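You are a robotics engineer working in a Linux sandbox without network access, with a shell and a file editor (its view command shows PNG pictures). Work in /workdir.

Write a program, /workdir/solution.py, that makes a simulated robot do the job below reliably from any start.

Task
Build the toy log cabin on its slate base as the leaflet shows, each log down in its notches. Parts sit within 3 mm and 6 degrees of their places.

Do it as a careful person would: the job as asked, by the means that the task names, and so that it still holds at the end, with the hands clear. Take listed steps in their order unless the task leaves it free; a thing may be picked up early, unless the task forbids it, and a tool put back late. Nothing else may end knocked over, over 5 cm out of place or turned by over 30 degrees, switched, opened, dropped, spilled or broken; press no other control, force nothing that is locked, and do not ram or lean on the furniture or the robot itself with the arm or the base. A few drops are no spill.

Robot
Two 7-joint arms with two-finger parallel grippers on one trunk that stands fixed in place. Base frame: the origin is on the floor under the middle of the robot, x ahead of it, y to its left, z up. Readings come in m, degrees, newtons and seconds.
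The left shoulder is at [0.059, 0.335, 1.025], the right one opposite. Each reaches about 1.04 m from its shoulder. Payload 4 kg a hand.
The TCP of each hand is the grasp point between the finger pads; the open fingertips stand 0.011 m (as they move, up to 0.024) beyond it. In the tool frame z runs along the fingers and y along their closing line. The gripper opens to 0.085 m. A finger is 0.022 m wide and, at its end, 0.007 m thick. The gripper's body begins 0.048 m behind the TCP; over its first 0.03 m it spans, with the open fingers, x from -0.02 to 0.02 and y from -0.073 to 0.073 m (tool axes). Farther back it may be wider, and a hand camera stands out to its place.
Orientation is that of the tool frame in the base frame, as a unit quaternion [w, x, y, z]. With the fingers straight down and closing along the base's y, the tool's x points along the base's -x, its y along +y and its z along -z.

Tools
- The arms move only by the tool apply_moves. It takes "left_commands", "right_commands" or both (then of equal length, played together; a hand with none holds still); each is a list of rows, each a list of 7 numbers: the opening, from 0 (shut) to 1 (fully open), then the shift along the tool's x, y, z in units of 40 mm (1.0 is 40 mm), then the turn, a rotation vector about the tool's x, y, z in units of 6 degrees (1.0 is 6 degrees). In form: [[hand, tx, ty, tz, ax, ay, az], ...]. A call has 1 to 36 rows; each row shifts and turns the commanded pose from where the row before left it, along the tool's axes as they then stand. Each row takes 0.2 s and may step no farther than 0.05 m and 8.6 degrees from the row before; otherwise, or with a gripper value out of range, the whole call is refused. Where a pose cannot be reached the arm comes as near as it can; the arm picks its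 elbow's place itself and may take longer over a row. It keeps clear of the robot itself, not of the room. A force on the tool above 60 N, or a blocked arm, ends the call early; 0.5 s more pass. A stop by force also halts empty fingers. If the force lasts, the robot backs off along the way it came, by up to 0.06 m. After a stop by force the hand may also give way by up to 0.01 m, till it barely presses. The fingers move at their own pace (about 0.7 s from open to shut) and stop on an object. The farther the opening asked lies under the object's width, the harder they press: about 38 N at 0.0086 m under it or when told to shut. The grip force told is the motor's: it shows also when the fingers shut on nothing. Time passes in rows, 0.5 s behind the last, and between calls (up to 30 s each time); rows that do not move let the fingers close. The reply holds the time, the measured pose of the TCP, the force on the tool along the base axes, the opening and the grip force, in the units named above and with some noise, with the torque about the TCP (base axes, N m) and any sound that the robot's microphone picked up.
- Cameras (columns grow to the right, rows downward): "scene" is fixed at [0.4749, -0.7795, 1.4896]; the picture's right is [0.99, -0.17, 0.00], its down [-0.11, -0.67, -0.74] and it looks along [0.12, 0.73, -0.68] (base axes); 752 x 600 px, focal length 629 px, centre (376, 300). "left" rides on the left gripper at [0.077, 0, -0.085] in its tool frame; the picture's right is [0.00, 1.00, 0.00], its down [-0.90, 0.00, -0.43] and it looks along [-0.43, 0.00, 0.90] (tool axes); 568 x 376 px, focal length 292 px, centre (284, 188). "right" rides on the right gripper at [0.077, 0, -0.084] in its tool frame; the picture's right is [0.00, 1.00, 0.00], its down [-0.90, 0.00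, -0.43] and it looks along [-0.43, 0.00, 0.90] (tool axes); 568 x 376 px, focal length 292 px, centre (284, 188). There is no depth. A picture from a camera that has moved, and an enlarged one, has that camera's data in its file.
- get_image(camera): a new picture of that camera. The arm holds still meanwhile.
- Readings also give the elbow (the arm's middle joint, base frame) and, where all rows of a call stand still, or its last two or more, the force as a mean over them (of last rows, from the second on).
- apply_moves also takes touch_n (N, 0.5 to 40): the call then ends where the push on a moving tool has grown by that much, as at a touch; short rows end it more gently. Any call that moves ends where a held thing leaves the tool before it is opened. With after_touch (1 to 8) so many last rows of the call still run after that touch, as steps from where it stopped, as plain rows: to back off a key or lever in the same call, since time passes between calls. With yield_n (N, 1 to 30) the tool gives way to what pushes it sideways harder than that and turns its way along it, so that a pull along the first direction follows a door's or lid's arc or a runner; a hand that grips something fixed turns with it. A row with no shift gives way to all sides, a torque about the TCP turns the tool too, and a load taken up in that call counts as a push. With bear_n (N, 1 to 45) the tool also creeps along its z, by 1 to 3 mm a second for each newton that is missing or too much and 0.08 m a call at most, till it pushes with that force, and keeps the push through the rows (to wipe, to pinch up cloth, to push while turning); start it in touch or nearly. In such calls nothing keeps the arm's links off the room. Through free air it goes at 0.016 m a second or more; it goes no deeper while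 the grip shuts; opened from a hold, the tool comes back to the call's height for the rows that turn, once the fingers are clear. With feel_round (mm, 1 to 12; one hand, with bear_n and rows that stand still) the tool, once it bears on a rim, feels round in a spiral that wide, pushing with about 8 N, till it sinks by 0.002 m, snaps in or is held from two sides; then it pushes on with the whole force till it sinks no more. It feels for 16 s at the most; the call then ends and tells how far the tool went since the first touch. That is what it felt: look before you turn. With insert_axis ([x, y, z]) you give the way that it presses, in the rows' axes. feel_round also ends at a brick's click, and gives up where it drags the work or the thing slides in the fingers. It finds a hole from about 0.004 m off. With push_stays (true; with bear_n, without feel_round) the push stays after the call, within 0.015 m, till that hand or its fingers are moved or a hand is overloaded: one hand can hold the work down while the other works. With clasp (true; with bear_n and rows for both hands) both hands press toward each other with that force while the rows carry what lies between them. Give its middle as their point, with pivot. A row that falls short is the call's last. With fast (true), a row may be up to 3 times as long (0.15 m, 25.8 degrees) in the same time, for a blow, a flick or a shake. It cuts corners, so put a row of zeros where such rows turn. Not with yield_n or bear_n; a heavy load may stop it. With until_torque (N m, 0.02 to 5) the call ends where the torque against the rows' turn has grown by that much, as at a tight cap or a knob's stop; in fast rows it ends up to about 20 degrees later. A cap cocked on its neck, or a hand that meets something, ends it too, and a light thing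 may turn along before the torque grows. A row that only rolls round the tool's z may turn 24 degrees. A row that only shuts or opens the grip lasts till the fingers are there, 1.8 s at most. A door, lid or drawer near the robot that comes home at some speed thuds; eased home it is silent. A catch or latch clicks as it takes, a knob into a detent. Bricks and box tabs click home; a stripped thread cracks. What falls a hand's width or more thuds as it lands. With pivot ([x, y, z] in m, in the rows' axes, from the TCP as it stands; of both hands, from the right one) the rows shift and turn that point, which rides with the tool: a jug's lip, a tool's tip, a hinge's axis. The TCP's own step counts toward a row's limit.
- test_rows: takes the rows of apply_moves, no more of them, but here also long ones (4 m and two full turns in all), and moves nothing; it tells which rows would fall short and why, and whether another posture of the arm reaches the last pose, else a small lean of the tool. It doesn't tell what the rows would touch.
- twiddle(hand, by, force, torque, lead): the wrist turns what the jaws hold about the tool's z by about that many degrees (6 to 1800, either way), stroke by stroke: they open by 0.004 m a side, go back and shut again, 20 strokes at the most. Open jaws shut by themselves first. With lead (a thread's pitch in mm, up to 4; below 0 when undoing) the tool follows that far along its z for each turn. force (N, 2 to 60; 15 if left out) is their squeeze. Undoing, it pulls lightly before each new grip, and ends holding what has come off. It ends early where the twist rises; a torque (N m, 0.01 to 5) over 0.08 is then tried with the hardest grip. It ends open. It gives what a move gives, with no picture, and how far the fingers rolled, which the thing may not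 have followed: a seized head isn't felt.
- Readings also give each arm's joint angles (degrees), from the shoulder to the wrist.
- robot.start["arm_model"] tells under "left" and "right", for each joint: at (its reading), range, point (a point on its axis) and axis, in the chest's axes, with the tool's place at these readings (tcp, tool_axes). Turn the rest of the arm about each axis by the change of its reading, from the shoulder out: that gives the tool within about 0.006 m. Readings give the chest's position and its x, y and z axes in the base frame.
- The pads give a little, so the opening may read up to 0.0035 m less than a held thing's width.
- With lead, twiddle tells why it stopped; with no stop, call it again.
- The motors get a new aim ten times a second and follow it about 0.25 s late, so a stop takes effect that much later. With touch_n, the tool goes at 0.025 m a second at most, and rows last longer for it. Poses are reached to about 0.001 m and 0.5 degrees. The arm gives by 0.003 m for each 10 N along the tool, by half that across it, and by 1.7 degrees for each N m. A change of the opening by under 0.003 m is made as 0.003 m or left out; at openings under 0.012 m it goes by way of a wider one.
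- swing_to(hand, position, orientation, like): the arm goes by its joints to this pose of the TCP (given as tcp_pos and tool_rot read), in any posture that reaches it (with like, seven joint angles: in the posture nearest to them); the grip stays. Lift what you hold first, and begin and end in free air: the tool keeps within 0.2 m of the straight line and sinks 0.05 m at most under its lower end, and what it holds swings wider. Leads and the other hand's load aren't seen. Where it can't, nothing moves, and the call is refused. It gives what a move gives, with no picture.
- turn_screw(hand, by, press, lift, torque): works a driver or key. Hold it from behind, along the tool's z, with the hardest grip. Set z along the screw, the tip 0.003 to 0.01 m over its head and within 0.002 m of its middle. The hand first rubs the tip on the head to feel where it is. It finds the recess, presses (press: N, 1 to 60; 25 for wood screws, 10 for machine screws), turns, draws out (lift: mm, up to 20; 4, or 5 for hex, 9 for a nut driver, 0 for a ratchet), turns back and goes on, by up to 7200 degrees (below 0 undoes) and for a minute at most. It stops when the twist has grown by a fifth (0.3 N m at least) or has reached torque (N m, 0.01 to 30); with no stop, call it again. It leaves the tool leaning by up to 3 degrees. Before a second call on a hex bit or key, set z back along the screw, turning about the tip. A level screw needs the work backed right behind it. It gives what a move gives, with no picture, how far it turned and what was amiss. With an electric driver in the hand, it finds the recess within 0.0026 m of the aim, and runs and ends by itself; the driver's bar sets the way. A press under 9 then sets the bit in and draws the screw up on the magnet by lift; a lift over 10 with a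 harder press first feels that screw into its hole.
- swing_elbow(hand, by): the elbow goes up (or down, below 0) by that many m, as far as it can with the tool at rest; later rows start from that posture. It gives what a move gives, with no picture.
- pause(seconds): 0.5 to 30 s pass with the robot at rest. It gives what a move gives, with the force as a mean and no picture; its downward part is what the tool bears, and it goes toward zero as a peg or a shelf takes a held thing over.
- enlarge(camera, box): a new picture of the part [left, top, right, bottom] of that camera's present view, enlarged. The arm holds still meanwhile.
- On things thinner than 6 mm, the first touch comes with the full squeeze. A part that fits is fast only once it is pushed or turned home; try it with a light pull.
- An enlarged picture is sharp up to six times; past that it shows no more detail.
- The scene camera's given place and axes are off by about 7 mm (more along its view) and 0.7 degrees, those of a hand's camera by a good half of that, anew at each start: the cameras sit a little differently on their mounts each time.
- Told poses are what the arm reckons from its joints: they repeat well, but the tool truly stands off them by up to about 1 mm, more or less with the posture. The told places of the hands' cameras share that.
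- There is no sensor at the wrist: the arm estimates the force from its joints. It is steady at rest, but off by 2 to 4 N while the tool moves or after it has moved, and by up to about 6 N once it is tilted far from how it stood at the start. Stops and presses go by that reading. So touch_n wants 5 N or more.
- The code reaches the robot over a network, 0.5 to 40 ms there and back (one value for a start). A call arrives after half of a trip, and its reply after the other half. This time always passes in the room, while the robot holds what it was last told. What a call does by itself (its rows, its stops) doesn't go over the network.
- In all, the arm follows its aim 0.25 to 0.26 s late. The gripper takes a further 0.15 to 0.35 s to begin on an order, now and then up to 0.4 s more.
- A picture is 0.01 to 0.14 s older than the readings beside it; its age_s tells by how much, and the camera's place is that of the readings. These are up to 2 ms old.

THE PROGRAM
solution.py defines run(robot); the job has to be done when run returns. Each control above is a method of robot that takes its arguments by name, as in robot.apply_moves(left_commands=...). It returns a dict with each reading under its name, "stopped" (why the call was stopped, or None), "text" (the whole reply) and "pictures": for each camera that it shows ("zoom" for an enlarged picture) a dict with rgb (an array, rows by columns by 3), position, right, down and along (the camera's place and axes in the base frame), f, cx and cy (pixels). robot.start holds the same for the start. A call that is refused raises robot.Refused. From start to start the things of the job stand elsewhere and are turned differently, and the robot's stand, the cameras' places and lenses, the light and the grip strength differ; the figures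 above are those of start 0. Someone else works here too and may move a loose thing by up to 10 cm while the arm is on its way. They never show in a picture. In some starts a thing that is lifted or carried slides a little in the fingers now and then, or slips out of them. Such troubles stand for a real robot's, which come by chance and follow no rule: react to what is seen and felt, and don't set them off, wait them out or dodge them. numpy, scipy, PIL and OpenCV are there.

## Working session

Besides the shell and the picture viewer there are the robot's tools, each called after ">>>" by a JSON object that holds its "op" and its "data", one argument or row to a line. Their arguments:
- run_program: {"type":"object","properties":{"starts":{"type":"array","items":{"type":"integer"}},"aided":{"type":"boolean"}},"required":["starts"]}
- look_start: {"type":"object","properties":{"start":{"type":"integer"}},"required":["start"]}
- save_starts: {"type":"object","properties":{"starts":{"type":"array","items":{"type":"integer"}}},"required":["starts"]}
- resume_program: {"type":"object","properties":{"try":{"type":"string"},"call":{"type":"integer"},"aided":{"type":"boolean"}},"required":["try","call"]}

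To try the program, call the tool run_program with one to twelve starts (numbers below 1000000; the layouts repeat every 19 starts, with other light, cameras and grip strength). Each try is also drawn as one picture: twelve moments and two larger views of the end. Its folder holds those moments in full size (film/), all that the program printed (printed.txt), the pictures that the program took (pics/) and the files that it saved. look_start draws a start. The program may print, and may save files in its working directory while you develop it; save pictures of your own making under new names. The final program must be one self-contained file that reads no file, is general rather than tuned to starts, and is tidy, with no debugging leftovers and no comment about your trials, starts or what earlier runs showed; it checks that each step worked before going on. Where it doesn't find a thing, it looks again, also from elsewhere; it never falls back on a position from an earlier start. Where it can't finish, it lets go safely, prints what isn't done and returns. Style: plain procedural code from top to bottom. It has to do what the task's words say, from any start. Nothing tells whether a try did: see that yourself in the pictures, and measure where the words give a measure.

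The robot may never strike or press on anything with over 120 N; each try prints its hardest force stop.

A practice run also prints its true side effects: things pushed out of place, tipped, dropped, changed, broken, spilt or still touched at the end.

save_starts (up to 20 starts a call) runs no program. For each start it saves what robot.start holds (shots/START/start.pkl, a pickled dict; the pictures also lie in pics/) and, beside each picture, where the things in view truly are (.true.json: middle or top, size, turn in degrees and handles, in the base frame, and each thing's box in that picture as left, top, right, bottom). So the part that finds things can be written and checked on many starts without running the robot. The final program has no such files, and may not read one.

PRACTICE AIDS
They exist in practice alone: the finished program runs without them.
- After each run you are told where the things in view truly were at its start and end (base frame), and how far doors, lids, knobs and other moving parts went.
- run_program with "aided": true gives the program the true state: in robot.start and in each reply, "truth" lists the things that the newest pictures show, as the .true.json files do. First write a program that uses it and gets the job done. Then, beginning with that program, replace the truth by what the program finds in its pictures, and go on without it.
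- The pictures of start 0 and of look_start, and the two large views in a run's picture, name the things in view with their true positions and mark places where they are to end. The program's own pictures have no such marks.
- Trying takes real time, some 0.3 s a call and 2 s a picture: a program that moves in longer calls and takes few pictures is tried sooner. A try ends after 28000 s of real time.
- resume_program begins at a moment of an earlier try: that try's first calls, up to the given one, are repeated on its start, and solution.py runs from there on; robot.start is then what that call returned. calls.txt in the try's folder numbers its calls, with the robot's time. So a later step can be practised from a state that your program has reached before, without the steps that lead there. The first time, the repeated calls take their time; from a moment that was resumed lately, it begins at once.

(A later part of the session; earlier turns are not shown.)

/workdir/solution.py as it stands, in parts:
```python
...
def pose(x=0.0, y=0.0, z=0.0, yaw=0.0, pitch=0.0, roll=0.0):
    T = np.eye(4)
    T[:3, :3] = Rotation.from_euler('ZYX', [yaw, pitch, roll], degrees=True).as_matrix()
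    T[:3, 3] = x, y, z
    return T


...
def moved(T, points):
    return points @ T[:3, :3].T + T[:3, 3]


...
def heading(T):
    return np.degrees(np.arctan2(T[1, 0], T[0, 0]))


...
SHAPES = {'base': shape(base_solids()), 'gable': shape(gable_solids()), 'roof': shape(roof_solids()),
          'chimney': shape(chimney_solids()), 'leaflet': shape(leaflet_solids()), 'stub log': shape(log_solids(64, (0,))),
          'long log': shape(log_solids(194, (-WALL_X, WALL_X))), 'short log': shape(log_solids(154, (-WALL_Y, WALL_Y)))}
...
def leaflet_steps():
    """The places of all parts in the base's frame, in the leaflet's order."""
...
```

>>> {"op": "run_program", "data": {
  "starts": [84,85,86,87,88,89,90,91,92,93,94,95],
  "aided": false
}}

```text
start 84: the program ran to its end; ended at 722 s after 391 calls; force stops 0; side effects: none; picture: runs/043_start84/film.png
truly, at the start (base frame, m): slate base middle [0.721, 0.052, 0.754], turned -96.0 degrees; long log middle [0.75, 0.452, 0.752], turned -16.0 degrees; stub log middle [0.552, 0.182, 0.752], turned -100.0 degrees; stub log middle [0.563, 0.062, 0.752], turned -74.0 degrees; short log middle [0.548, 0.316, 0.752], turned -92.0 degrees; short log middle [0.609, 0.308, 0.752], turned -91.0 degrees; long log middle [0.844, 0.355, 0.752], turned -8.0 degrees; stub log middle [0.572, -0.032, 0.752], turned -97.0 degrees; stub log middle [0.542, -0.114, 0.752], turned -96.0 degrees; short log middle [0.564, -0.261, 0.752], turned -87.0 degrees; short log middle [0.615, -0.265, 0.752], turned -91.0 degrees; long log middle [0.78, 0.294, 0.752], turned -1.0 degrees; long log middle [0.743, 0.223, 0.752], turned 0.0 degrees; gable middle [0.763, -0.147, 0.768], turned 11.0 degrees; gable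 middle [0.728, -0.218, 0.768], turned 7.0 degrees; chimney middle [0.57, -0.424, 0.811], turned 18.0 degrees
truly, at the end (base frame, m): slate base middle [0.721, 0.052, 0.754], turned -96.0 degrees; long log middle [0.677, 0.072, 0.816], turned -95.0 degrees; stub log middle [0.685, 0.137, 0.768], turned -96.0 degrees; stub log middle [0.671, 0.008, 0.768], turned -96.0 degrees; short log middle [0.728, 0.132, 0.804], turned -6.0 degrees; short log middle [0.729, 0.132, 0.78], turned -6.0 degrees; stub log middle [0.683, 0.136, 0.792], turned -96.0 degrees; stub log middle [0.671, 0.008, 0.792], turned -97.0 degrees; short log middle [0.716, 0.003, 0.804], turned -6.0 degrees; short log middle [0.716, 0.003, 0.78], turned -7.0 degrees; long log middle [0.767, 0.062, 0.792], turned -95.0 degrees; gable middle [0.715, 0.003, 0.844], turned -6.0 degrees; gable middle [0.729, 0.132, 0.844], turned -6.0 degrees; chimney middle [0.712, -0.035, 0.827], turned -96.0 degrees; roof panel middle [0.683, 0.072, 0.86], turned -96.0 degrees; roof panel middle [0.761, 0.062, 0.861], turned -96.0 degrees
The cabin is built, and all parts were seen in their places.

start 85: the program ran to its end; ended at 866 s after 444 calls; force stops 0; side effects: none; picture: runs/043_start85/film.png
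truly, at the start (base frame, m): slate base middle [0.703, 0.011, 0.754], turned -94.0 degrees; long log middle [0.798, 0.438, 0.752], turned -14.0 degrees; stub log middle [0.529, 0.17, 0.752], turned -92.0 degrees; stub log middle [0.551, 0.06, 0.752], turned -92.0 degrees; short log middle [0.54, 0.314, 0.752], turned -95.0 degrees; short log middle [0.609, 0.263, 0.752], turned -90.0 degrees; long log middle [0.747, 0.362, 0.752], turned -3.0 degrees; stub log middle [0.553, -0.035, 0.752], turned -92.0 degrees; stub log middle [0.562, -0.119, 0.752], turned -91.0 degrees; short log middle [0.535, -0.256, 0.752], turned -96.0 degrees; short log middle [0.616, -0.262, 0.752], turned -82.0 degrees; long log middle [0.785, 0.296, 0.752], turned 5.0 degrees; long log middle [0.759, 0.2, 0.752], turned -5.0 degrees; gable middle [0.753, -0.163, 0.768], turned -2.0 degrees; gable middle [0.737, -0.222, 0.768], turned -4.0 degrees; chimney middle [0.607, -0.409, 0.811], turned 22.0 degrees
truly, at the end (base frame, m): slate base middle [0.703, 0.011, 0.754], turned -94.0 degrees; long log middle [0.66, 0.03, 0.816], turned -94.0 degrees; short log middle [0.709, 0.092, 0.804], turned 176.0 degrees; short log middle [0.709, 0.09, 0.78], turned -4.0 degrees; long log middle [0.748, 0.023, 0.816], turned 86.0 degrees; short log middle [0.699, -0.038, 0.804], turned 175.0 degrees; short log middle [0.699, -0.038, 0.78], turned -5.0 degrees; long log middle [0.749, 0.023, 0.792], turned -94.0 degrees; long log middle [0.749, 0.023, 0.768], turned -94.0 degrees; gable middle [0.709, 0.091, 0.844], turned -4.0 degrees; gable middle [0.699, -0.039, 0.844], turned -4.0 degrees; chimney middle [0.696, -0.077, 0.827], turned -95.0 degrees; roof panel middle [0.665, 0.029, 0.861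], turned -95.0 degrees; roof panel middle [0.744, 0.023, 0.861], turned -95.0 degrees
The cabin is built, and all parts were seen in their places.

start 86: the program ran to its end; ended at 590 s after 333 calls; force stops 0; side effects: none; picture: runs/043_start86/film.png
truly, at the start (base frame, m): slate base middle [0.723, 0.042, 0.754], turned -74.0 degrees; long log middle [0.84, 0.429, 0.752], turned -14.0 degrees; stub log middle [0.559, 0.17, 0.752], turned -83.0 degrees; stub log middle [0.539, 0.068, 0.752], turned -75.0 degrees; short log middle [0.552, 0.311, 0.752], turned -96.0 degrees; short log middle [0.634, 0.354, 0.752], turned -87.0 degrees; long log middle [0.78, 0.344, 0.752], turned 5.0 degrees; stub log middle [0.549, -0.014, 0.752], turned -89.0 degrees; stub log middle [0.53, -0.116, 0.752], turned -100.0 degrees; short log middle [0.557, -0.257, 0.752], turned -84.0 degrees; short log middle [0.617, -0.299, 0.752], turned -90.0 degrees; long log middle [0.767, 0.284, 0.752], turned -1.0 degrees; long log middle [0.765, 0.224, 0.752], turned -1.0 degrees; gable middle [0.753, -0.169, 0.768], turned 4.0 degrees; gable middle [0.763, -0.226, 0.768], turned -1.0 degrees; chimney middle [0.552, -0.426, 0.811], turned 8.0 degrees
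truly, at the end (base frame, m): slate base middle [0.723, 0.042, 0.754], turned -74.0 degrees; long log middle [0.675, 0.046, 0.816], turned -75.0 degrees; stub log middle [0.658, 0.108, 0.792], turned -74.0 degrees; short log middle [0.702, 0.12, 0.78], turned -165.0 degrees; short log middle [0.701, 0.121, 0.804], turned -165.0 degrees; long log middle [0.762, 0.07, 0.816], turned -75.0 degrees; stub log middle [0.693, -0.018, 0.768], turned -74.0 degrees; short log middle [0.736, -0.004, 0.804], turned -165.0 degrees; short log middle [0.737, -0.005, 0.78], turned -164.0 degrees; long log middle [0.762, 0.07, 0.792], turned -75.0 degrees; gable middle [0.701, 0.12, 0.844], turned 15.0 degrees; gable middle [0.736, -0.006, 0.844], turned 15.0 degrees; chimney middle [0.747, -0.042, 0.827], turned -75.0 degrees; roof panel middle [0.681, 0.045, 0.86], turned -75.0 degrees; roof panel middle [0.757, 0.067, 0.861], turned -75.0 degrees
The cabin is built, and all parts were seen in their places.

start 87: the program ran to its end; ended at 591 s after 327 calls; force stops 0; side effects: none; picture: runs/043_start87/film.png
truly, at the start (base frame, m): slate base middle [0.748, 0.04, 0.754], turned -85.0 degrees; long log middle [0.756, 0.422, 0.752], turned -11.0 degrees; stub log middle [0.527, 0.185, 0.752], turned -88.0 degrees; stub log middle [0.532, 0.063, 0.752], turned -97.0 degrees; short log middle [0.551, 0.377, 0.752], turned -99.0 degrees; short log middle [0.612, 0.332, 0.752], turned -92.0 degrees; long log middle [0.754, 0.346, 0.752], turned -4.0 degrees; stub log middle [0.533, -0.026, 0.752], turned -95.0 degrees; stub log middle [0.53, -0.132, 0.752], turned -93.0 degrees; short log middle [0.551, -0.264, 0.752], turned -104.0 degrees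; short log middle [0.616, -0.262, 0.752], turned -93.0 degrees; long log middle [0.757, 0.283, 0.752], turned -2.0 degrees; long log middle [0.752, 0.227, 0.752], turned 6.0 degrees; gable middle [0.755, -0.158, 0.768], turned 5.0 degrees; gable middle [0.735, -0.235, 0.768], turned 0.0 degrees; chimney middle [0.585, -0.399, 0.811], turned 30.0 degrees
truly, at the end (base frame, m): slate base middle [0.748, 0.04, 0.754], turned -85.0 degrees; long log middle [0.702, 0.05, 0.816], turned -84.0 degrees; short log middle [0.74, 0.12, 0.804], turned -174.0 degrees; short log middle [0.741, 0.119, 0.78], turned -175.0 degrees; long log middle [0.791, 0.059, 0.816], turned -84.0 degrees; short log middle [0.753, -0.01, 0.78], turned -175.0 degrees; short log middle [0.753, -0.01, 0.804], turned 5.0 degrees; long log middle [0.791, 0.059, 0.792], turned -85.0 degrees; long log middle [0.792, 0.059, 0.768], turned -85.0 degrees; gable middle [0.74, 0.119, 0.844], turned 6.0 degrees; gable middle [0.753, -0.01, 0.844], turned 6.0 degrees; chimney middle [0.756, -0.048, 0.827], turned -85.0 degrees; roof panel middle [0.786, 0.058, 0.861], turned -84.0 degrees; roof panel middle [0.707, 0.052, 0.861], turned -84.0 degrees
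The cabin is built, and all parts were seen in their places.

start 88: the program ran to its end; ended at 637 s after 343 calls; force stops 0; side effects: none; picture: runs/043_start88/film.png
truly, at the start (base frame, m): slate base middle [0.758, 0.036, 0.754], turned -106.0 degrees; long log middle [0.765, 0.401, 0.752], turned -5.0 degrees; stub log middle [0.545, 0.175, 0.752], turned -111.0 degrees; stub log middle [0.563, 0.076, 0.752], turned -105.0 degrees; short log middle [0.568, 0.341, 0.752], turned -91.0 degrees; short log middle [0.615, 0.347, 0.752], turned -89.0 degrees; long log middle [0.765, 0.348, 0.752], turned 2.0 degrees; stub log middle [0.547, -0.013, 0.752], turned -71.0 degrees; stub log middle [0.54, -0.113, 0.752], turned -91.0 degrees; short log middle [0.542, -0.263, 0.752], turned -85.0 degrees; short log middle [0.614, -0.304, 0.752], turned -85.0 degrees; long log middle [0.751, 0.271, 0.752], turned 0.0 degrees; long log middle [0.749, 0.221, 0.752], turned 3.0 degrees; gable middle [0.735, -0.174, 0.768], turned -2.0 degrees; gable middle [0.773, -0.236, 0.768], turned -1.0 degrees; chimney middle [0.608, -0.439, 0.811], turned -9.0 degrees
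truly, at the end (base frame, m): slate base middle [0.758, 0.036, 0.754], turned -106.0 degrees; long log middle [0.805, 0.038, 0.816], turned -105.0 degrees; stub log middle [0.736, 0.124, 0.768], turned -105.0 degrees; short log middle [0.779, 0.113, 0.804], turned -16.0 degrees; short log middle [0.78, 0.113, 0.78], turned -15.0 degrees; long log middle [0.718, 0.062, 0.816], turned 74.0 degrees; long log middle [0.805, 0.038, 0.792], turned 74.0 degrees; gable middle [0.778, 0.112, 0.844], turned -16.0 degrees; gable middle [0.744, -0.012, 0.844], turned -16.0 degrees; chimney middle [0.734, -0.049, 0.827], turned -106.0 degrees; roof panel middle [0.723, 0.06, 0.86], turned -106.0 degrees; roof panel middle [0.799, 0.039, 0.861], turned -106.0 degrees
The cabin is built, and all parts were seen in their places.

start 89: the program ran to its end; ended at 571 s after 313 calls; force stops 0; side effects: none; picture: runs/043_start89/film.png
truly, at the start (base frame, m): slate base middle [0.701, 0.048, 0.754], turned -94.0 degrees; long log middle [0.853, 0.428, 0.752], turned 4.0 degrees; stub log middle [0.54, 0.161, 0.752], turned -82.0 degrees; stub log middle [0.532, 0.072, 0.752], turned -95.0 degrees; short log middle [0.546, 0.326, 0.752], turned -101.0 degrees; short log middle [0.616, 0.358, 0.752], turned -94.0 degrees; long log middle [0.79, 0.34, 0.752], turned -2.0 degrees; stub log middle [0.567, -0.018, 0.752], turned -94.0 degrees; stub log middle [0.56, -0.167, 0.752], turned -90.0 degrees; short log middle [0.53, -0.31, 0.752], turned -88.0 degrees; short log middle [0.62, -0.253, 0.752], turned -85.0 degrees; long log middle [0.762, 0.279, 0.752], turned 4.0 degrees; long log middle [0.777, 0.22, 0.752], turned -2.0 degrees; gable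 middle [0.776, -0.151, 0.768], turned 3.0 degrees; gable middle [0.775, -0.229, 0.768], turned 6.0 degrees; chimney middle [0.603, -0.417, 0.811], turned -34.0 degrees
truly, at the end (base frame, m): slate base middle [0.701, 0.048, 0.754], turned -94.0 degrees; long log middle [0.657, 0.066, 0.816], turned -94.0 degrees; short log middle [0.707, 0.128, 0.78], turned 176.0 degrees; short log middle [0.707, 0.128, 0.804], turned 176.0 degrees; long log middle [0.748, 0.06, 0.816], turned -94.0 degrees; stub log middle [0.654, 0.001, 0.768], turned -93.0 degrees; stub log middle [0.654, 0.001, 0.792], turned -93.0 degrees; short log middle [0.698, -0.002, 0.804], turned -3.0 degrees; short log middle [0.698, -0.002, 0.78], turned -3.0 degrees; long log middle [0.747, 0.06, 0.792], turned -94.0 degrees; long log middle [0.747, 0.06, 0.768], turned -94.0 degrees; gable middle [0.706, 0.127, 0.844], turned -4.0 degrees; gable middle [0.699, -0.002, 0.844], turned -3.0 degrees; chimney middle [0.696, -0.04, 0.827], turned -94.0 degrees; roof panel middle [0.663, 0.065, 0.86], turned -93.0 degrees; roof panel middle [0.742, 0.06, 0.861], turned -93.0 degrees
The cabin is built, and all parts were seen in their places.

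start 90: the program ran to its end; ended at 712 s after 376 calls; force stops 0; side effects: none; picture: runs/043_start90/film.png
truly, at the start (base frame, m): slate base middle [0.703, 0.057, 0.754], turned -89.0 degrees; long log middle [0.808, 0.428, 0.752], turned -17.0 degrees; stub log middle [0.538, 0.2, 0.752], turned -91.0 degrees; stub log middle [0.532, 0.103, 0.752], turned -98.0 degrees; short log middle [0.534, 0.365, 0.752], turned -85.0 degrees; short log middle [0.589, 0.32, 0.752], turned -88.0 degrees; long log middle [0.779, 0.35, 0.752], turned -4.0 degrees; stub log middle [0.557, 0.001, 0.752], turned -102.0 degrees; stub log middle [0.573, -0.085, 0.752], turned -98.0 degrees; short log middle [0.537, -0.259, 0.752], turned -81.0 degrees; short log middle [0.617, -0.287, 0.752], turned -72.0 degrees; long log middle [0.749, 0.286, 0.752], turned -9.0 degrees; long log middle [0.765, 0.224, 0.752], turned -1.0 degrees; gable middle [0.702, -0.131, 0.768], turned 17.0 degrees; gable middle [0.761, -0.204, 0.768], turned -5.0 degrees; chimney middle [0.532, -0.419, 0.811], turned 4.0 degrees
truly, at the end (base frame, m): slate base middle [0.703, 0.057, 0.754], turned -89.0 degrees; long log middle [0.658, 0.071, 0.816], turned -89.0 degrees; short log middle [0.703, 0.137, 0.804], turned 1.0 degrees; short log middle [0.703, 0.136, 0.78], turned 1.0 degrees; long log middle [0.748, 0.072, 0.792], turned -90.0 degrees; stub log middle [0.659, 0.006, 0.768], turned -89.0 degrees; short log middle [0.704, 0.007, 0.804], turned 1.0 degrees; short log middle [0.704, 0.007, 0.78], turned 0.0 degrees; gable middle [0.704, 0.007, 0.844], turned 1.0 degrees; gable middle [0.703, 0.137, 0.844], turned 1.0 degrees; chimney middle [0.705,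 -0.031, 0.827], turned -89.0 degrees; roof panel middle [0.743, 0.072, 0.861], turned -90.0 degrees; roof panel middle [0.664, 0.071, 0.861], turned -90.0 degrees
The cabin is built, and all parts were seen in their places.

start 91: the program ran to its end; ended at 588 s after 322 calls; force stops 0; side effects: none; picture: runs/043_start91/film.png
truly, at the start (base frame, m): slate base middle [0.757, 0.009, 0.754], turned -88.0 degrees; long log middle [0.766, 0.423, 0.752], turned -6.0 degrees; stub log middle [0.539, 0.159, 0.752], turned -95.0 degrees; stub log middle [0.605, 0.11, 0.752], turned -91.0 degrees; short log middle [0.562, 0.376, 0.752], turned -86.0 degrees; short log middle [0.627, 0.316, 0.752], turned -89.0 degrees; long log middle [0.768, 0.356, 0.752], turned 9.0 degrees; stub log middle [0.61, 0.0, 0.752], turned -115.0 degrees; stub log middle [0.574, -0.095, 0.752], turned -104.0 degrees; short log middle [0.547, -0.25, 0.752], turned -90.0 degrees; short log middle [0.607, -0.281, 0.752], turned -80.0 degrees; long log middle [0.781, 0.283, 0.752], turned 4.0 degrees; long log middle [0.732, 0.197, 0.752], turned -8.0 degrees; gable middle [0.749, -0.157, 0.768], turned 1.0 degrees; gable middle [0.784, -0.229, 0.768], turned 1.0 degrees; chimney middle [0.592, -0.434, 0.811], turned 33.0 degrees
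truly, at the end (base frame, m): slate base middle [0.757, 0.009, 0.754], turned -88.0 degrees; long log middle [0.712, 0.023, 0.816], turned -88.0 degrees; stub log middle [0.711, 0.088, 0.792], turned -89.0 degrees; stub log middle [0.711, 0.088, 0.768], turned -89.0 degrees; short log middle [0.755, 0.089, 0.804], turned 2.0 degrees; short log middle [0.756, 0.089, 0.78], turned -179.0 degrees; long log middle [0.803, 0.026, 0.816], turned -88.0 degrees; stub log middle [0.714, -0.042, 0.768], turned -89.0 degrees; stub log middle [0.714, -0.042, 0.792], turned -88.0 degrees; short log middle [0.759, -0.04, 0.804], turned -178.0 degrees; short log middle [0.759, -0.041, 0.78], turned 1.0 degrees; long log middle [0.802, 0.025, 0.792], turned -89.0 degrees; gable middle [0.756, 0.09, 0.844], turned 2.0 degrees; gable middle [0.759, -0.041, 0.844], turned 2.0 degrees; chimney middle [0.761, -0.079, 0.827], turned -89.0 degrees; roof panel middle [0.718, 0.023, 0.86], turned -88.0 degrees
The cabin is built, and all parts were seen in their places.

start 92: the program ran to its end; ended at 570 s after 317 calls; force stops 0; side effects: none; picture: runs/043_start92/film.png
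truly, at the start (base frame, m): slate base middle [0.703, 0.009, 0.754], turned -95.0 degrees; long log middle [0.836, 0.446, 0.752], turned 19.0 degrees; stub log middle [0.589, 0.2, 0.752], turned -65.0 degrees; stub log middle [0.562, 0.097, 0.752], turned -97.0 degrees; short log middle [0.533, 0.329, 0.752], turned -91.0 degrees; short log middle [0.6, 0.357, 0.752], turned -102.0 degrees; long log middle [0.747, 0.342, 0.752], turned 0.0 degrees; stub log middle [0.529, -0.009, 0.752], turned -77.0 degrees; stub log middle [0.548, -0.14, 0.752], turned -86.0 degrees; short log middle [0.556, -0.311, 0.752], turned -98.0 degrees; short log middle [0.622, -0.283, 0.752], turned -90.0 degrees; long log middle [0.753, 0.288, 0.752], turned -1.0 degrees; long log middle [0.73, 0.207, 0.752], turned 7.0 degrees; gable middle [0.75, -0.163, 0.768], turned 0.0 degrees; gable middle [0.751, -0.218, 0.768], turned -4.0 degrees; chimney middle [0.59, -0.445, 0.811], turned -17.0 degrees
truly, at the end (base frame, m): slate base middle [0.703, 0.009, 0.754], turned -95.0 degrees; long log middle [0.659, 0.027, 0.816], turned -94.0 degrees; short log middle [0.709, 0.088, 0.804], turned -4.0 degrees; short log middle [0.709, 0.088, 0.78], turned 176.0 degrees; stub log middle [0.654, -0.037, 0.792], turned -95.0 degrees; short log middle [0.699, -0.041, 0.804], turned 176.0 degrees; short log middle [0.699, -0.041, 0.78], turned -5.0 degrees; long log middle [0.748, 0.021, 0.792], turned -94.0 degrees; gable middle [0.709, 0.088, 0.844], turned -4.0 degrees; gable middle [0.699, -0.041, 0.844], turned -4.0 degrees; chimney middle [0.696, -0.079, 0.827], turned -95.0 degrees; roof panel middle [0.664, 0.026, 0.86], turned -94.0 degrees; roof panel middle [0.743, 0.021,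 0.861], turned -94.0 degrees
The cabin is built, and all parts were seen in their places.

start 93: the program ran to its end; ended at 576 s after 320 calls; force stops 0; side effects: none; picture: runs/043_start93/film.png
truly, at the start (base frame, m): slate base middle [0.732, 0.035, 0.754], turned -78.0 degrees; long log middle [0.713, 0.461, 0.752], turned 14.0 degrees; stub log middle [0.548, 0.176, 0.752], turned -108.0 degrees; stub log middle [0.574, 0.089, 0.752], turned -98.0 degrees; short log middle [0.537, 0.336, 0.752], turned -89.0 degrees; short log middle [0.618, 0.323, 0.752], turned -94.0 degrees; long log middle [0.756, 0.344, 0.752], turned 5.0 degrees; stub log middle [0.568, -0.019, 0.752], turned -102.0 degrees; stub log middle [0.555, -0.106, 0.752], turned -84.0 degrees; short log middle [0.54, -0.256, 0.752], turned -82.0 degrees; short log middle [0.619, -0.236, 0.752], turned -88.0 degrees; long log middle [0.767, 0.275, 0.752], turned 2.0 degrees; long log middle [0.753, 0.221, 0.752], turned -4.0 degrees; gable middle [0.762, -0.165, 0.768], turned -7.0 degrees; gable middle [0.733, -0.23, 0.768], turned 2.0 degrees; chimney middle [0.534, -0.401, 0.811], turned -1.0 degrees
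truly, at the end (base frame, m): slate base middle [0.732, 0.035, 0.754], turned -78.0 degrees; long log middle [0.685, 0.041, 0.816], turned -78.0 degrees; short log middle [0.715, 0.113, 0.804], turned -168.0 degrees; short log middle [0.715, 0.113, 0.78], turned -168.0 degrees; long log middle [0.773, 0.059, 0.816], turned -77.0 degrees; stub log middle [0.699, -0.023, 0.792], turned -78.0 degrees; stub log middle [0.699, -0.023, 0.768], turned -78.0 degrees; short log middle [0.743, -0.014, 0.78], turned -168.0 degrees; short log middle [0.743, -0.014, 0.804], turned -168.0 degrees; long log middle [0.773, 0.059, 0.792], turned -78.0 degrees; long log middle [0.773, 0.059, 0.768], turned -78.0 degrees; gable middle [0.715, 0.114, 0.844], turned 12.0 degrees; gable middle [0.743, -0.014, 0.844], turned 12.0 degrees; chimney middle [0.751, -0.051, 0.827], turned -78.0 degrees; roof panel middle [0.69, 0.042, 0.861], turned -78.0 degrees; roof panel middle [0.768, 0.058, 0.861], turned -78.0 degrees
The cabin is built, and all parts were seen in their places.

start 94: the program ran to its end; ended at 592 s after 333 calls; force stops 0; side effects: none; picture: runs/043_start94/film.png
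truly, at the start (base frame, m): slate base middle [0.718, 0.055, 0.754], turned -91.0 degrees; long log middle [0.763, 0.447, 0.752], turned 26.0 degrees; stub log middle [0.577, 0.184, 0.752], turned -103.0 degrees; stub log middle [0.54, 0.093, 0.752], turned -106.0 degrees; short log middle [0.546, 0.338, 0.752], turned -85.0 degrees; short log middle [0.627, 0.321, 0.752], turned -87.0 degrees; long log middle [0.792, 0.359, 0.752], turned 0.0 degrees; stub log middle [0.562, -0.007, 0.752], turned -62.0 degrees; stub log middle [0.641, -0.147, 0.752], turned -99.0 degrees; short log middle [0.532, -0.272, 0.752], turned -86.0 degrees; short log middle [0.619, -0.286, 0.752], turned -84.0 degrees; long log middle [0.827, 0.294, 0.752], turned -4.0 degrees; long log middle [0.778, 0.235, 0.752], turned 2.0 degrees; gable middle [0.778, -0.137, 0.768], turned -6.0 degrees; gable middle [0.741, -0.221, 0.768], turned -6.0 degrees; chimney middle [0.612, -0.428, 0.811], turned -28.0 degrees
truly, at the end (base frame, m): slate base middle [0.718, 0.055, 0.754], turned -91.0 degrees; long log middle [0.673, 0.07, 0.816], turned -91.0 degrees; short log middle [0.718, 0.135, 0.804], turned 0.0 degrees; short log middle [0.719, 0.135, 0.78], turned 0.0 degrees; long log middle [0.763, 0.07, 0.816], turned -90.0 degrees; short log middle [0.717, 0.005, 0.804], turned 0.0 degrees; short log middle [0.718, 0.006, 0.78], turned -1.0 degrees; long log middle [0.763, 0.07, 0.792], turned -90.0 degrees; long log middle [0.763, 0.07, 0.768], turned -90.0 degrees; gable middle [0.719, 0.135, 0.844], turned 0.0 degrees; gable middle [0.717, 0.006, 0.844], turned 0.0 degrees; chimney middle [0.717, -0.032, 0.827], turned -91.0 degrees; roof panel middle [0.758, 0.071, 0.861],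 turned -91.0 degrees; roof panel middle [0.678, 0.071, 0.861], turned -91.0 degrees
The cabin is built, and all parts were seen in their places.

start 95: the program ran to its end; ended at 595 s after 332 calls; force stops 0; side effects: none; picture: runs/043_start95/film.png
truly, at the start (base frame, m): slate base middle [0.71, 0.047, 0.754], turned -100.0 degrees; long log middle [0.753, 0.459, 0.752], turned 21.0 degrees; stub log middle [0.558, 0.169, 0.752], turned -99.0 degrees; stub log middle [0.553, 0.07, 0.752], turned -111.0 degrees; short log middle [0.552, 0.309, 0.752], turned -94.0 degrees; short log middle [0.611, 0.337, 0.752], turned -85.0 degrees; long log middle [0.745, 0.377, 0.752], turned -1.0 degrees; stub log middle [0.56, -0.013, 0.752], turned -95.0 degrees; stub log middle [0.537, -0.129, 0.752], turned -80.0 degrees; short log middle [0.543, -0.257, 0.752], turned -100.0 degrees; short log middle [0.612, -0.251, 0.752], turned -91.0 degrees; long log middle [0.77, 0.277, 0.752], turned 4.0 degrees; long log middle [0.765, 0.224, 0.752], turned -1.0 degrees; gable middle [0.741, -0.161, 0.768], turned 5.0 degrees; gable middle [0.789, -0.211, 0.768], turned -1.0 degrees; chimney middle [0.601, -0.396, 0.811], turned -11.0 degrees
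truly, at the end (base frame, m): slate base middle [0.71, 0.047, 0.754], turned -100.0 degrees; long log middle [0.669, 0.07, 0.816], turned 80.0 degrees; stub log middle [0.657, 0.006, 0.768], turned -101.0 degrees; short log middle [0.724, 0.126, 0.804], turned -10.0 degrees; short log middle [0.725, 0.126, 0.78], turned -10.0 degrees; long log middle [0.757, 0.054, 0.816], turned -100.0 degrees; stub log middle [0.657, 0.007, 0.792], turned -100.0 degrees; short log middle [0.701, -0.001, 0.804], turned 170.0 degrees; short log middle [0.701, -0.002, 0.78], turned -10.0 degrees; long log middle [0.757, 0.055, 0.792], turned -100.0 degrees; long log middle [0.757, 0.054, 0.768], turned -100.0 degrees; gable middle [0.724, 0.126, 0.844], turned -10.0 degrees; gable middle [0.702, -0.002, 0.844], turned -10.0 degrees; chimney middle [0.695, -0.038, 0.827], turned -100.0 degrees; roof panel middle [0.674, 0.069, 0.861], turned -100.0 degrees; roof panel middle [0.752, 0.054, 0.861], turned -100.0 degrees
The cabin is built, and all parts were seen in their places.
```

```bash
cd /workdir; cat > dev/end043.txt <<'E'
84: B .721 .052 .754 -96; L .677 .072 .816 -95; T .685 .137 .768 -96; T .671 .008 .768 -96; S .728 .132 .804 -6; S .729 .132 .78 -6; T .683 .136 .792 -96; T .671 .008 .792 -97; S .716 .003 .804 -6; S .716 .003 .78 -7; L .767 .062 .792 -95; G .715 .003 .844 -6; G .729 .132 .844 -6; C .712 -.035 .827 -96; R .683 .072 .86 -96; R .761 .062 .861 -96
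85: B .703 .011 .754 -94; L .66 .03 .816 -94; S .709 .092 .804 176; S .709 .09 .78 -4; L .748 .023 .816 86; S .699 -.038 .804 175; S .699 -.038 .78 -5; L .749 .023 .792 -94; L .749 .023 .768 -94; G .709 .091 .844 -4; G .699 -.039 .844 -4; C .696 -.077 .827 -95; R .665 .029 .861 -95; R .744 .023 .861 -95
86: B .723 .042 .754 -74; L .675 .046 .816 -75; T .658 .108 .792 -74; S .702 .12 .78 -165; S .701 .121 .804 -165; L .762 .07 .816 -75; T .693 -.018 .768 -74; S .736 -.004 .804 -165; S .737 -.005 .78 -164; L .762 .07 .792 -75; G .701 .12 .844 15; G .736 -.006 .844 15; C .747 -.042 .827 -75; R .681 .045 .86 -75; R .757 .067 .861 -75
87: B .748 .04 .754 -85; L .702 .05 .816 -84; S .74 .12 .804 -174; S .741 .119 .78 -175; L .791 .059 .816 -84; S .753 -.01 .78 -175; S .753 -.01 .804 5; L .791 .059 .792 -85; L .792 .059 .768 -85; G .74 .119 .844 6; G .753 -.01 .844 6; C .756 -.048 .827 -85; R .786 .058 .861 -84; R .707 .052 .861 -84
88: B .758 .036 .754 -106; L .805 .038 .816 -105; T .736 .124 .768 -105; S .779 .113 .804 -16; S .78 .113 .78 -15; L .718 .062 .816 74; L .805 .038 .792 74; G .778 .112 .844 -16; G .744 -.012 .844 -16; C .734 -.049 .827 -106; R .723 .06 .86 -106; R .799 .039 .861 -106
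89: B .701 .048 .754 -94; L .657 .066 .816 -94; S .707 .128 .78 176; S .707 .128 .804 176; L .748 .06 .816 -94; T .654 .001 .768 -93; T .654 .001 .792 -93; S .698 -.002 .804 -3; S .698 -.002 .78 -3; L .747 .06 .792 -94; L .747 .06 .768 -94; G .706 .127 .844 -4; G .699 -.002 .844 -3; C .696 -.04 .827 -94; R .663 .065 .86 -93; R .742 .06 .861 -93
90: B .703 .057 .754 -89; L .658 .071 .816 -89; S .703 .137 .804 1; S .703 .136 .78 1; L .748 .072 .792 -90; T .659 .006 .768 -89; S .704 .007 .804 1; S .704 .007 .78 0; G .704 .007 .844 1; G .703 .137 .844 1; C .705 -.031 .827 -89; R .743 .072 .861 -90; R .664 .071 .861 -90
91: B .757 .009 .754 -88; L .712 .023 .816 -88; T .711 .088 .792 -89; T .711 .088 .768 -89; S .755 .089 .804 2; S .756 .089 .78 -179; L .803 .026 .816 -88; T .714 -.042 .768 -89; T .714 -.042 .792 -88; S .759 -.04 .804 -178; S .759 -.041 .78 1; L .802 .025 .792 -89; G .756 .09 .844 2; G .759 -.041 .844 2; C .761 -.079 .827 -89; R .718 .023 .86 -88
92: B .703 .009 .754 -95; L .659 .027 .816 -94; S .709 .088 .804 -4; S .709 .088 .78 176; T .654 -.037 .792 -95; S .699 -.041 .804 176; S .699 -.041 .78 -5; L .748 .021 .792 -94; G .709 .088 .844 -4; G .699 -.041 .844 -4; C .696 -.079 .827 -95; R .664 .026 .86 -94; R .743 .021 .861 -94
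93: B .732 .035 .754 -78; L .685 .041 .816 -78; S .715 .113 .804 -168; S .715 .113 .78 -168; L .773 .059 .816 -77; T .699 -.023 .792 -78; T .699 -.023 .768 -78; S .743 -.014 .78 -168; S .743 -.014 .804 -168; L .773 .059 .792 -78; L .773 .059 .768 -78; G .715 .114 .844 12; G .743 -.014 .844 12; C .751 -.051 .827 -78; R .69 .042 .861 -78; R .768 .058 .861 -78
94: B .718 .055 .754 -91; L .673 .07 .816 -91; S .718 .135 .804 0; S .719 .135 .78 0; L .763 .07 .816 -90; S .717 .005 .804 0; S .718 .006 .78 -1; L .763 .07 .792 -90; L .763 .07 .768 -90; G .719 .135 .844 0; G .717 .006 .844 0; C .717 -.032 .827 -91; R .758 .071 .861 -91; R .678 .071 .861 -91
95: B .71 .047 .754 -100; L .669 .07 .816 80; T .657 .006 .768 -101; S .724 .126 .804 -10; S .725 .126 .78 -10; L .757 .054 .816 -100; T .657 .007 .792 -100; S .701 -.001 .804 170; S .701 -.002 .78 -10; L .757 .055 .792 -100; L .757 .054 .768 -100; G .724 .126 .844 -10; G .702 -.002 .844 -10; C .695 -.038 .827 -100; R .674 .069 .861 -100; R .752 .054 .861 -100
E
cat > dev/judge.py <<'E'
import sys; sys.path.insert(0,'/workdir')
from solution import *
K=dict(L='long log',S='short log',T='stub log',G='gable',C='chimney',R='roof')
for line in open(sys.argv[1]):
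    name,rest=line.split(':'); items=[i.split() for i in rest.split(';')]
    b=[float(v) for v in items[0][1:]]; base=pose(*b[:3],b[3])@pose(-0.015,0,0.002)
    res=[]
    for k,*v in items[1:]:
        v=np.array(v,float); best=None
        for s in leaflet_steps():
            if s['kind']!=K[k]: continue
            g=base@s['T']; p=SHAPES[s['kind']]['points']; mid=moved(g,(p.min(0)+p.max(0))/2)
            d=np.linalg.norm(mid-v[:3])*1e3; per={'R':90,'C':360}.get(k,180)
            a=abs((v[3]-heading(g)+per/2)%per-per/2)
            if best is None or d<best[0]: best=(d,a,s['name'])
        res.append(best)
    w=max(res); print(name,'parts listed',len(res),'distinct',len({r[2] for r in res}),'worst %.1f mm (%s), worst turn %.0f deg'%(w[0],w[2],max(r[1] for r in res)))
E
python3 dev/judge.py dev/end043.txt; python3 -c "
from PIL import Image
print(Image.open('runs/043_start84/film.png').size, Image.open('runs/043_start84/film/'+sorted(__import__('os').listdir('runs/043_start84/film'))[-1]).size)"; for r in runs/043_*; do echo -n "$r: "; grep -c get_image $r/calls.txt; done; head -30 runs/043_start85/calls.txt | tail -5
```

```text
84 parts listed 15 distinct 15 worst 1.6 mm (upper left stub log), worst turn 1 deg
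85 parts listed 13 distinct 13 worst 1.3 mm (upper left short log), worst turn 1 deg
86 parts listed 14 distinct 14 worst 2.2 mm (upper right short log), worst turn 1 deg
87 parts listed 13 distinct 13 worst 1.3 mm (left gable), worst turn 1 deg
88 parts listed 11 distinct 11 worst 2.3 mm (left gable), worst turn 1 deg
89 parts listed 15 distinct 15 worst 1.6 mm (right gable), worst turn 1 deg
90 parts listed 12 distinct 12 worst 1.7 mm (lower left short log), worst turn 1 deg
91 parts listed 15 distinct 15 worst 2.1 mm (left gable), worst turn 1 deg
92 parts listed 12 distinct 12 worst 1.9 mm (front roof), worst turn 1 deg
93 parts listed 15 distinct 15 worst 1.0 mm (left gable), worst turn 1 deg
94 parts listed 13 distinct 13 worst 1.7 mm (back roof), worst turn 1 deg
95 parts listed 15 distinct 15 worst 1.4 mm (upper right stub log), worst turn 1 deg
(1280, 1000) (640, 400)
runs/043_start84: 108
runs/043_start85: 129
runs/043_start86: 92
runs/043_start87: 90
runs/043_start88: 100
runs/043_start89: 86
runs/043_start90: 118
runs/043_start91: 89
runs/043_start92: 87
runs/043_start93: 91
runs/043_start94: 90
runs/043_start95: 90
26 64.4 s apply_moves
27 64.4 s get_image
28 70.2 s apply_moves
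29 70.2 s get_image
30 89.6 s apply_moves
```

View /workdir/runs/043_start85/film.png

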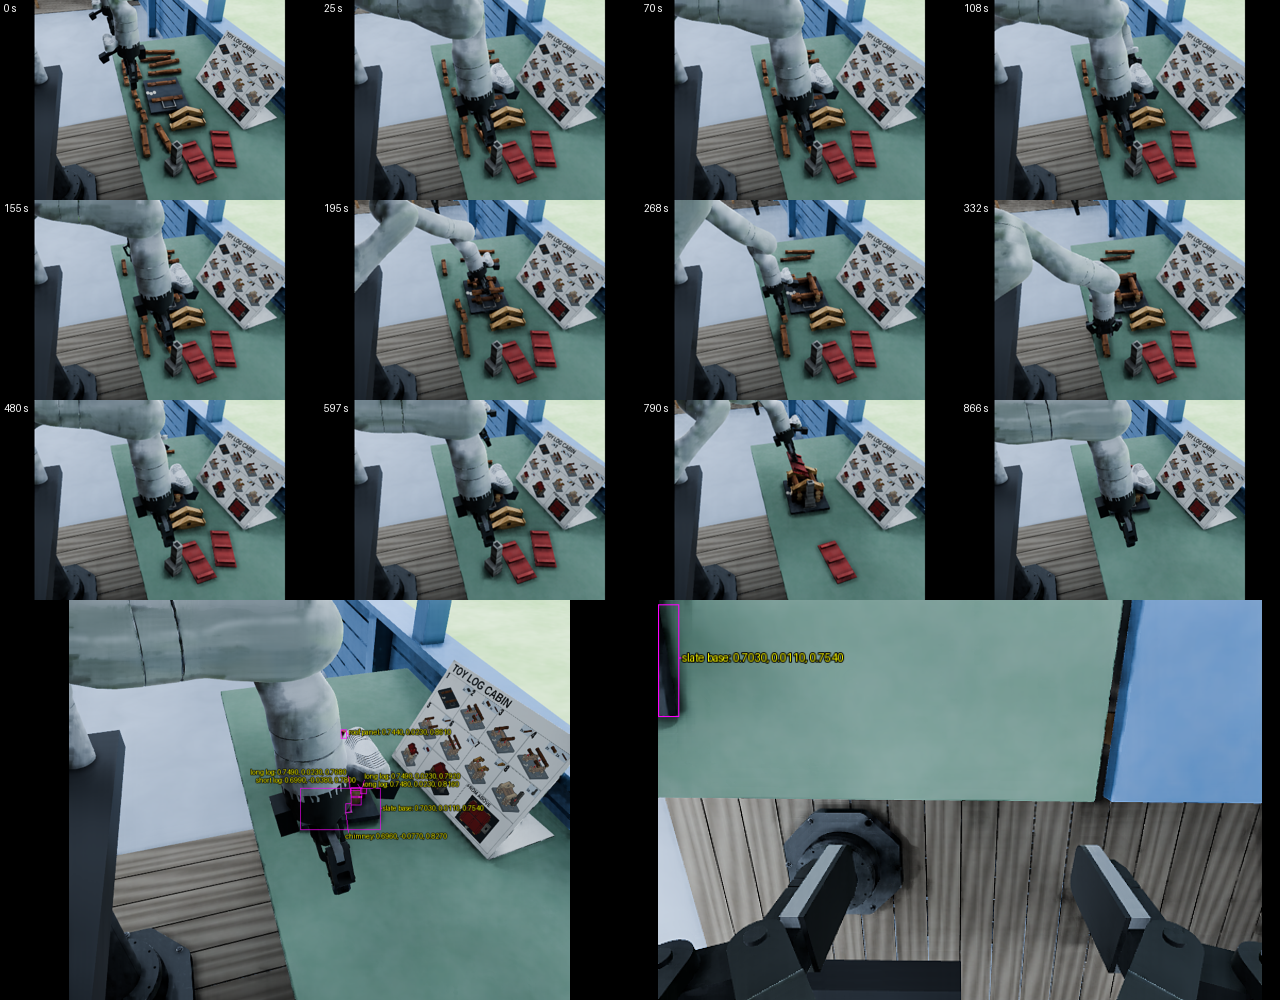

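```bash
cd /workdir; cat > dev/lastpics.py <<'E'
import sys,glob,numpy as np
from PIL import Image,ImageDraw
runs=sys.argv[2:]; W,H=300,230; per=2
out=Image.new('RGB',(W*6,H*((len(runs)+2)//3)))
for k,r in enumerate(runs):
    p=sorted(glob.glob(r+'/pics/*.png'))[-4:]
    for j,f in enumerate((p[0],p[2])):
        im=Image.open(f).convert('RGB').crop((134,50,434,280)); im=Image.fromarray((255*(np.array(im)/255)**0.65).astype(np.uint8))
        ImageDraw.Draw(im).text((3,3),r.split('start')[1],fill=(255,255,0)); out.paste(im,(W*(2*(k%3)+j),H*(k//3)))
out.save(sys.argv[1])
E
python3 dev/lastpics.py dev/m.png runs/043_*; grep -A8 "359 PLAN" runs/042_start76/notes.txt | cut -c1-160
```

```text
 359 PLAN top back long log left 2.9 [4. 6. 6.] [ 0.74  0.38  0.77 20.17  7.39 -2.2 ] [   0.76    0.06    0.83    3.99  -21.11 -101.63]  
 364 short [-2.5 -0.7 -1.6 0.1 -0.2 0.4] [-21.2, 22.2, -7.2, 80.4, 0.8, 70.0, 14.0] 
 369 pre 0.98 tool [-0.3 -0.2 -0.7 -0.0 0.0 0.1] part [-0.0 0.0 -0.1 -0.0 -0.0 0.1] #42
 374 grip 0.0 [2.2, 1.1, 0.6] [0.0 0.1 0.3 -0.3 0.1 -0.0] 
 376 blocked [0.0 0.1 0.3 -0.3 0.1 -0.0] 
 420 short [-2.7 -1.1 -1.0 -0.1 0.1 0.4] [-35.1, 24.4, -29.1, 80.3, 11.1, 70.2, 5.5] 
 430 ~check lower back long log [-0.0 0.6 -0.0 -0.0 -0.0 -0.1] 0.85 208 
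 430 ~check lower left stub log [-0.2 -0.4 0.1 0.0 0.0 -0.4] 0.97 98 
 430 ~check lower right stub log [0.1 -0.4 -0.0 -0.0 -0.0 0.5] 0.92 101 
```

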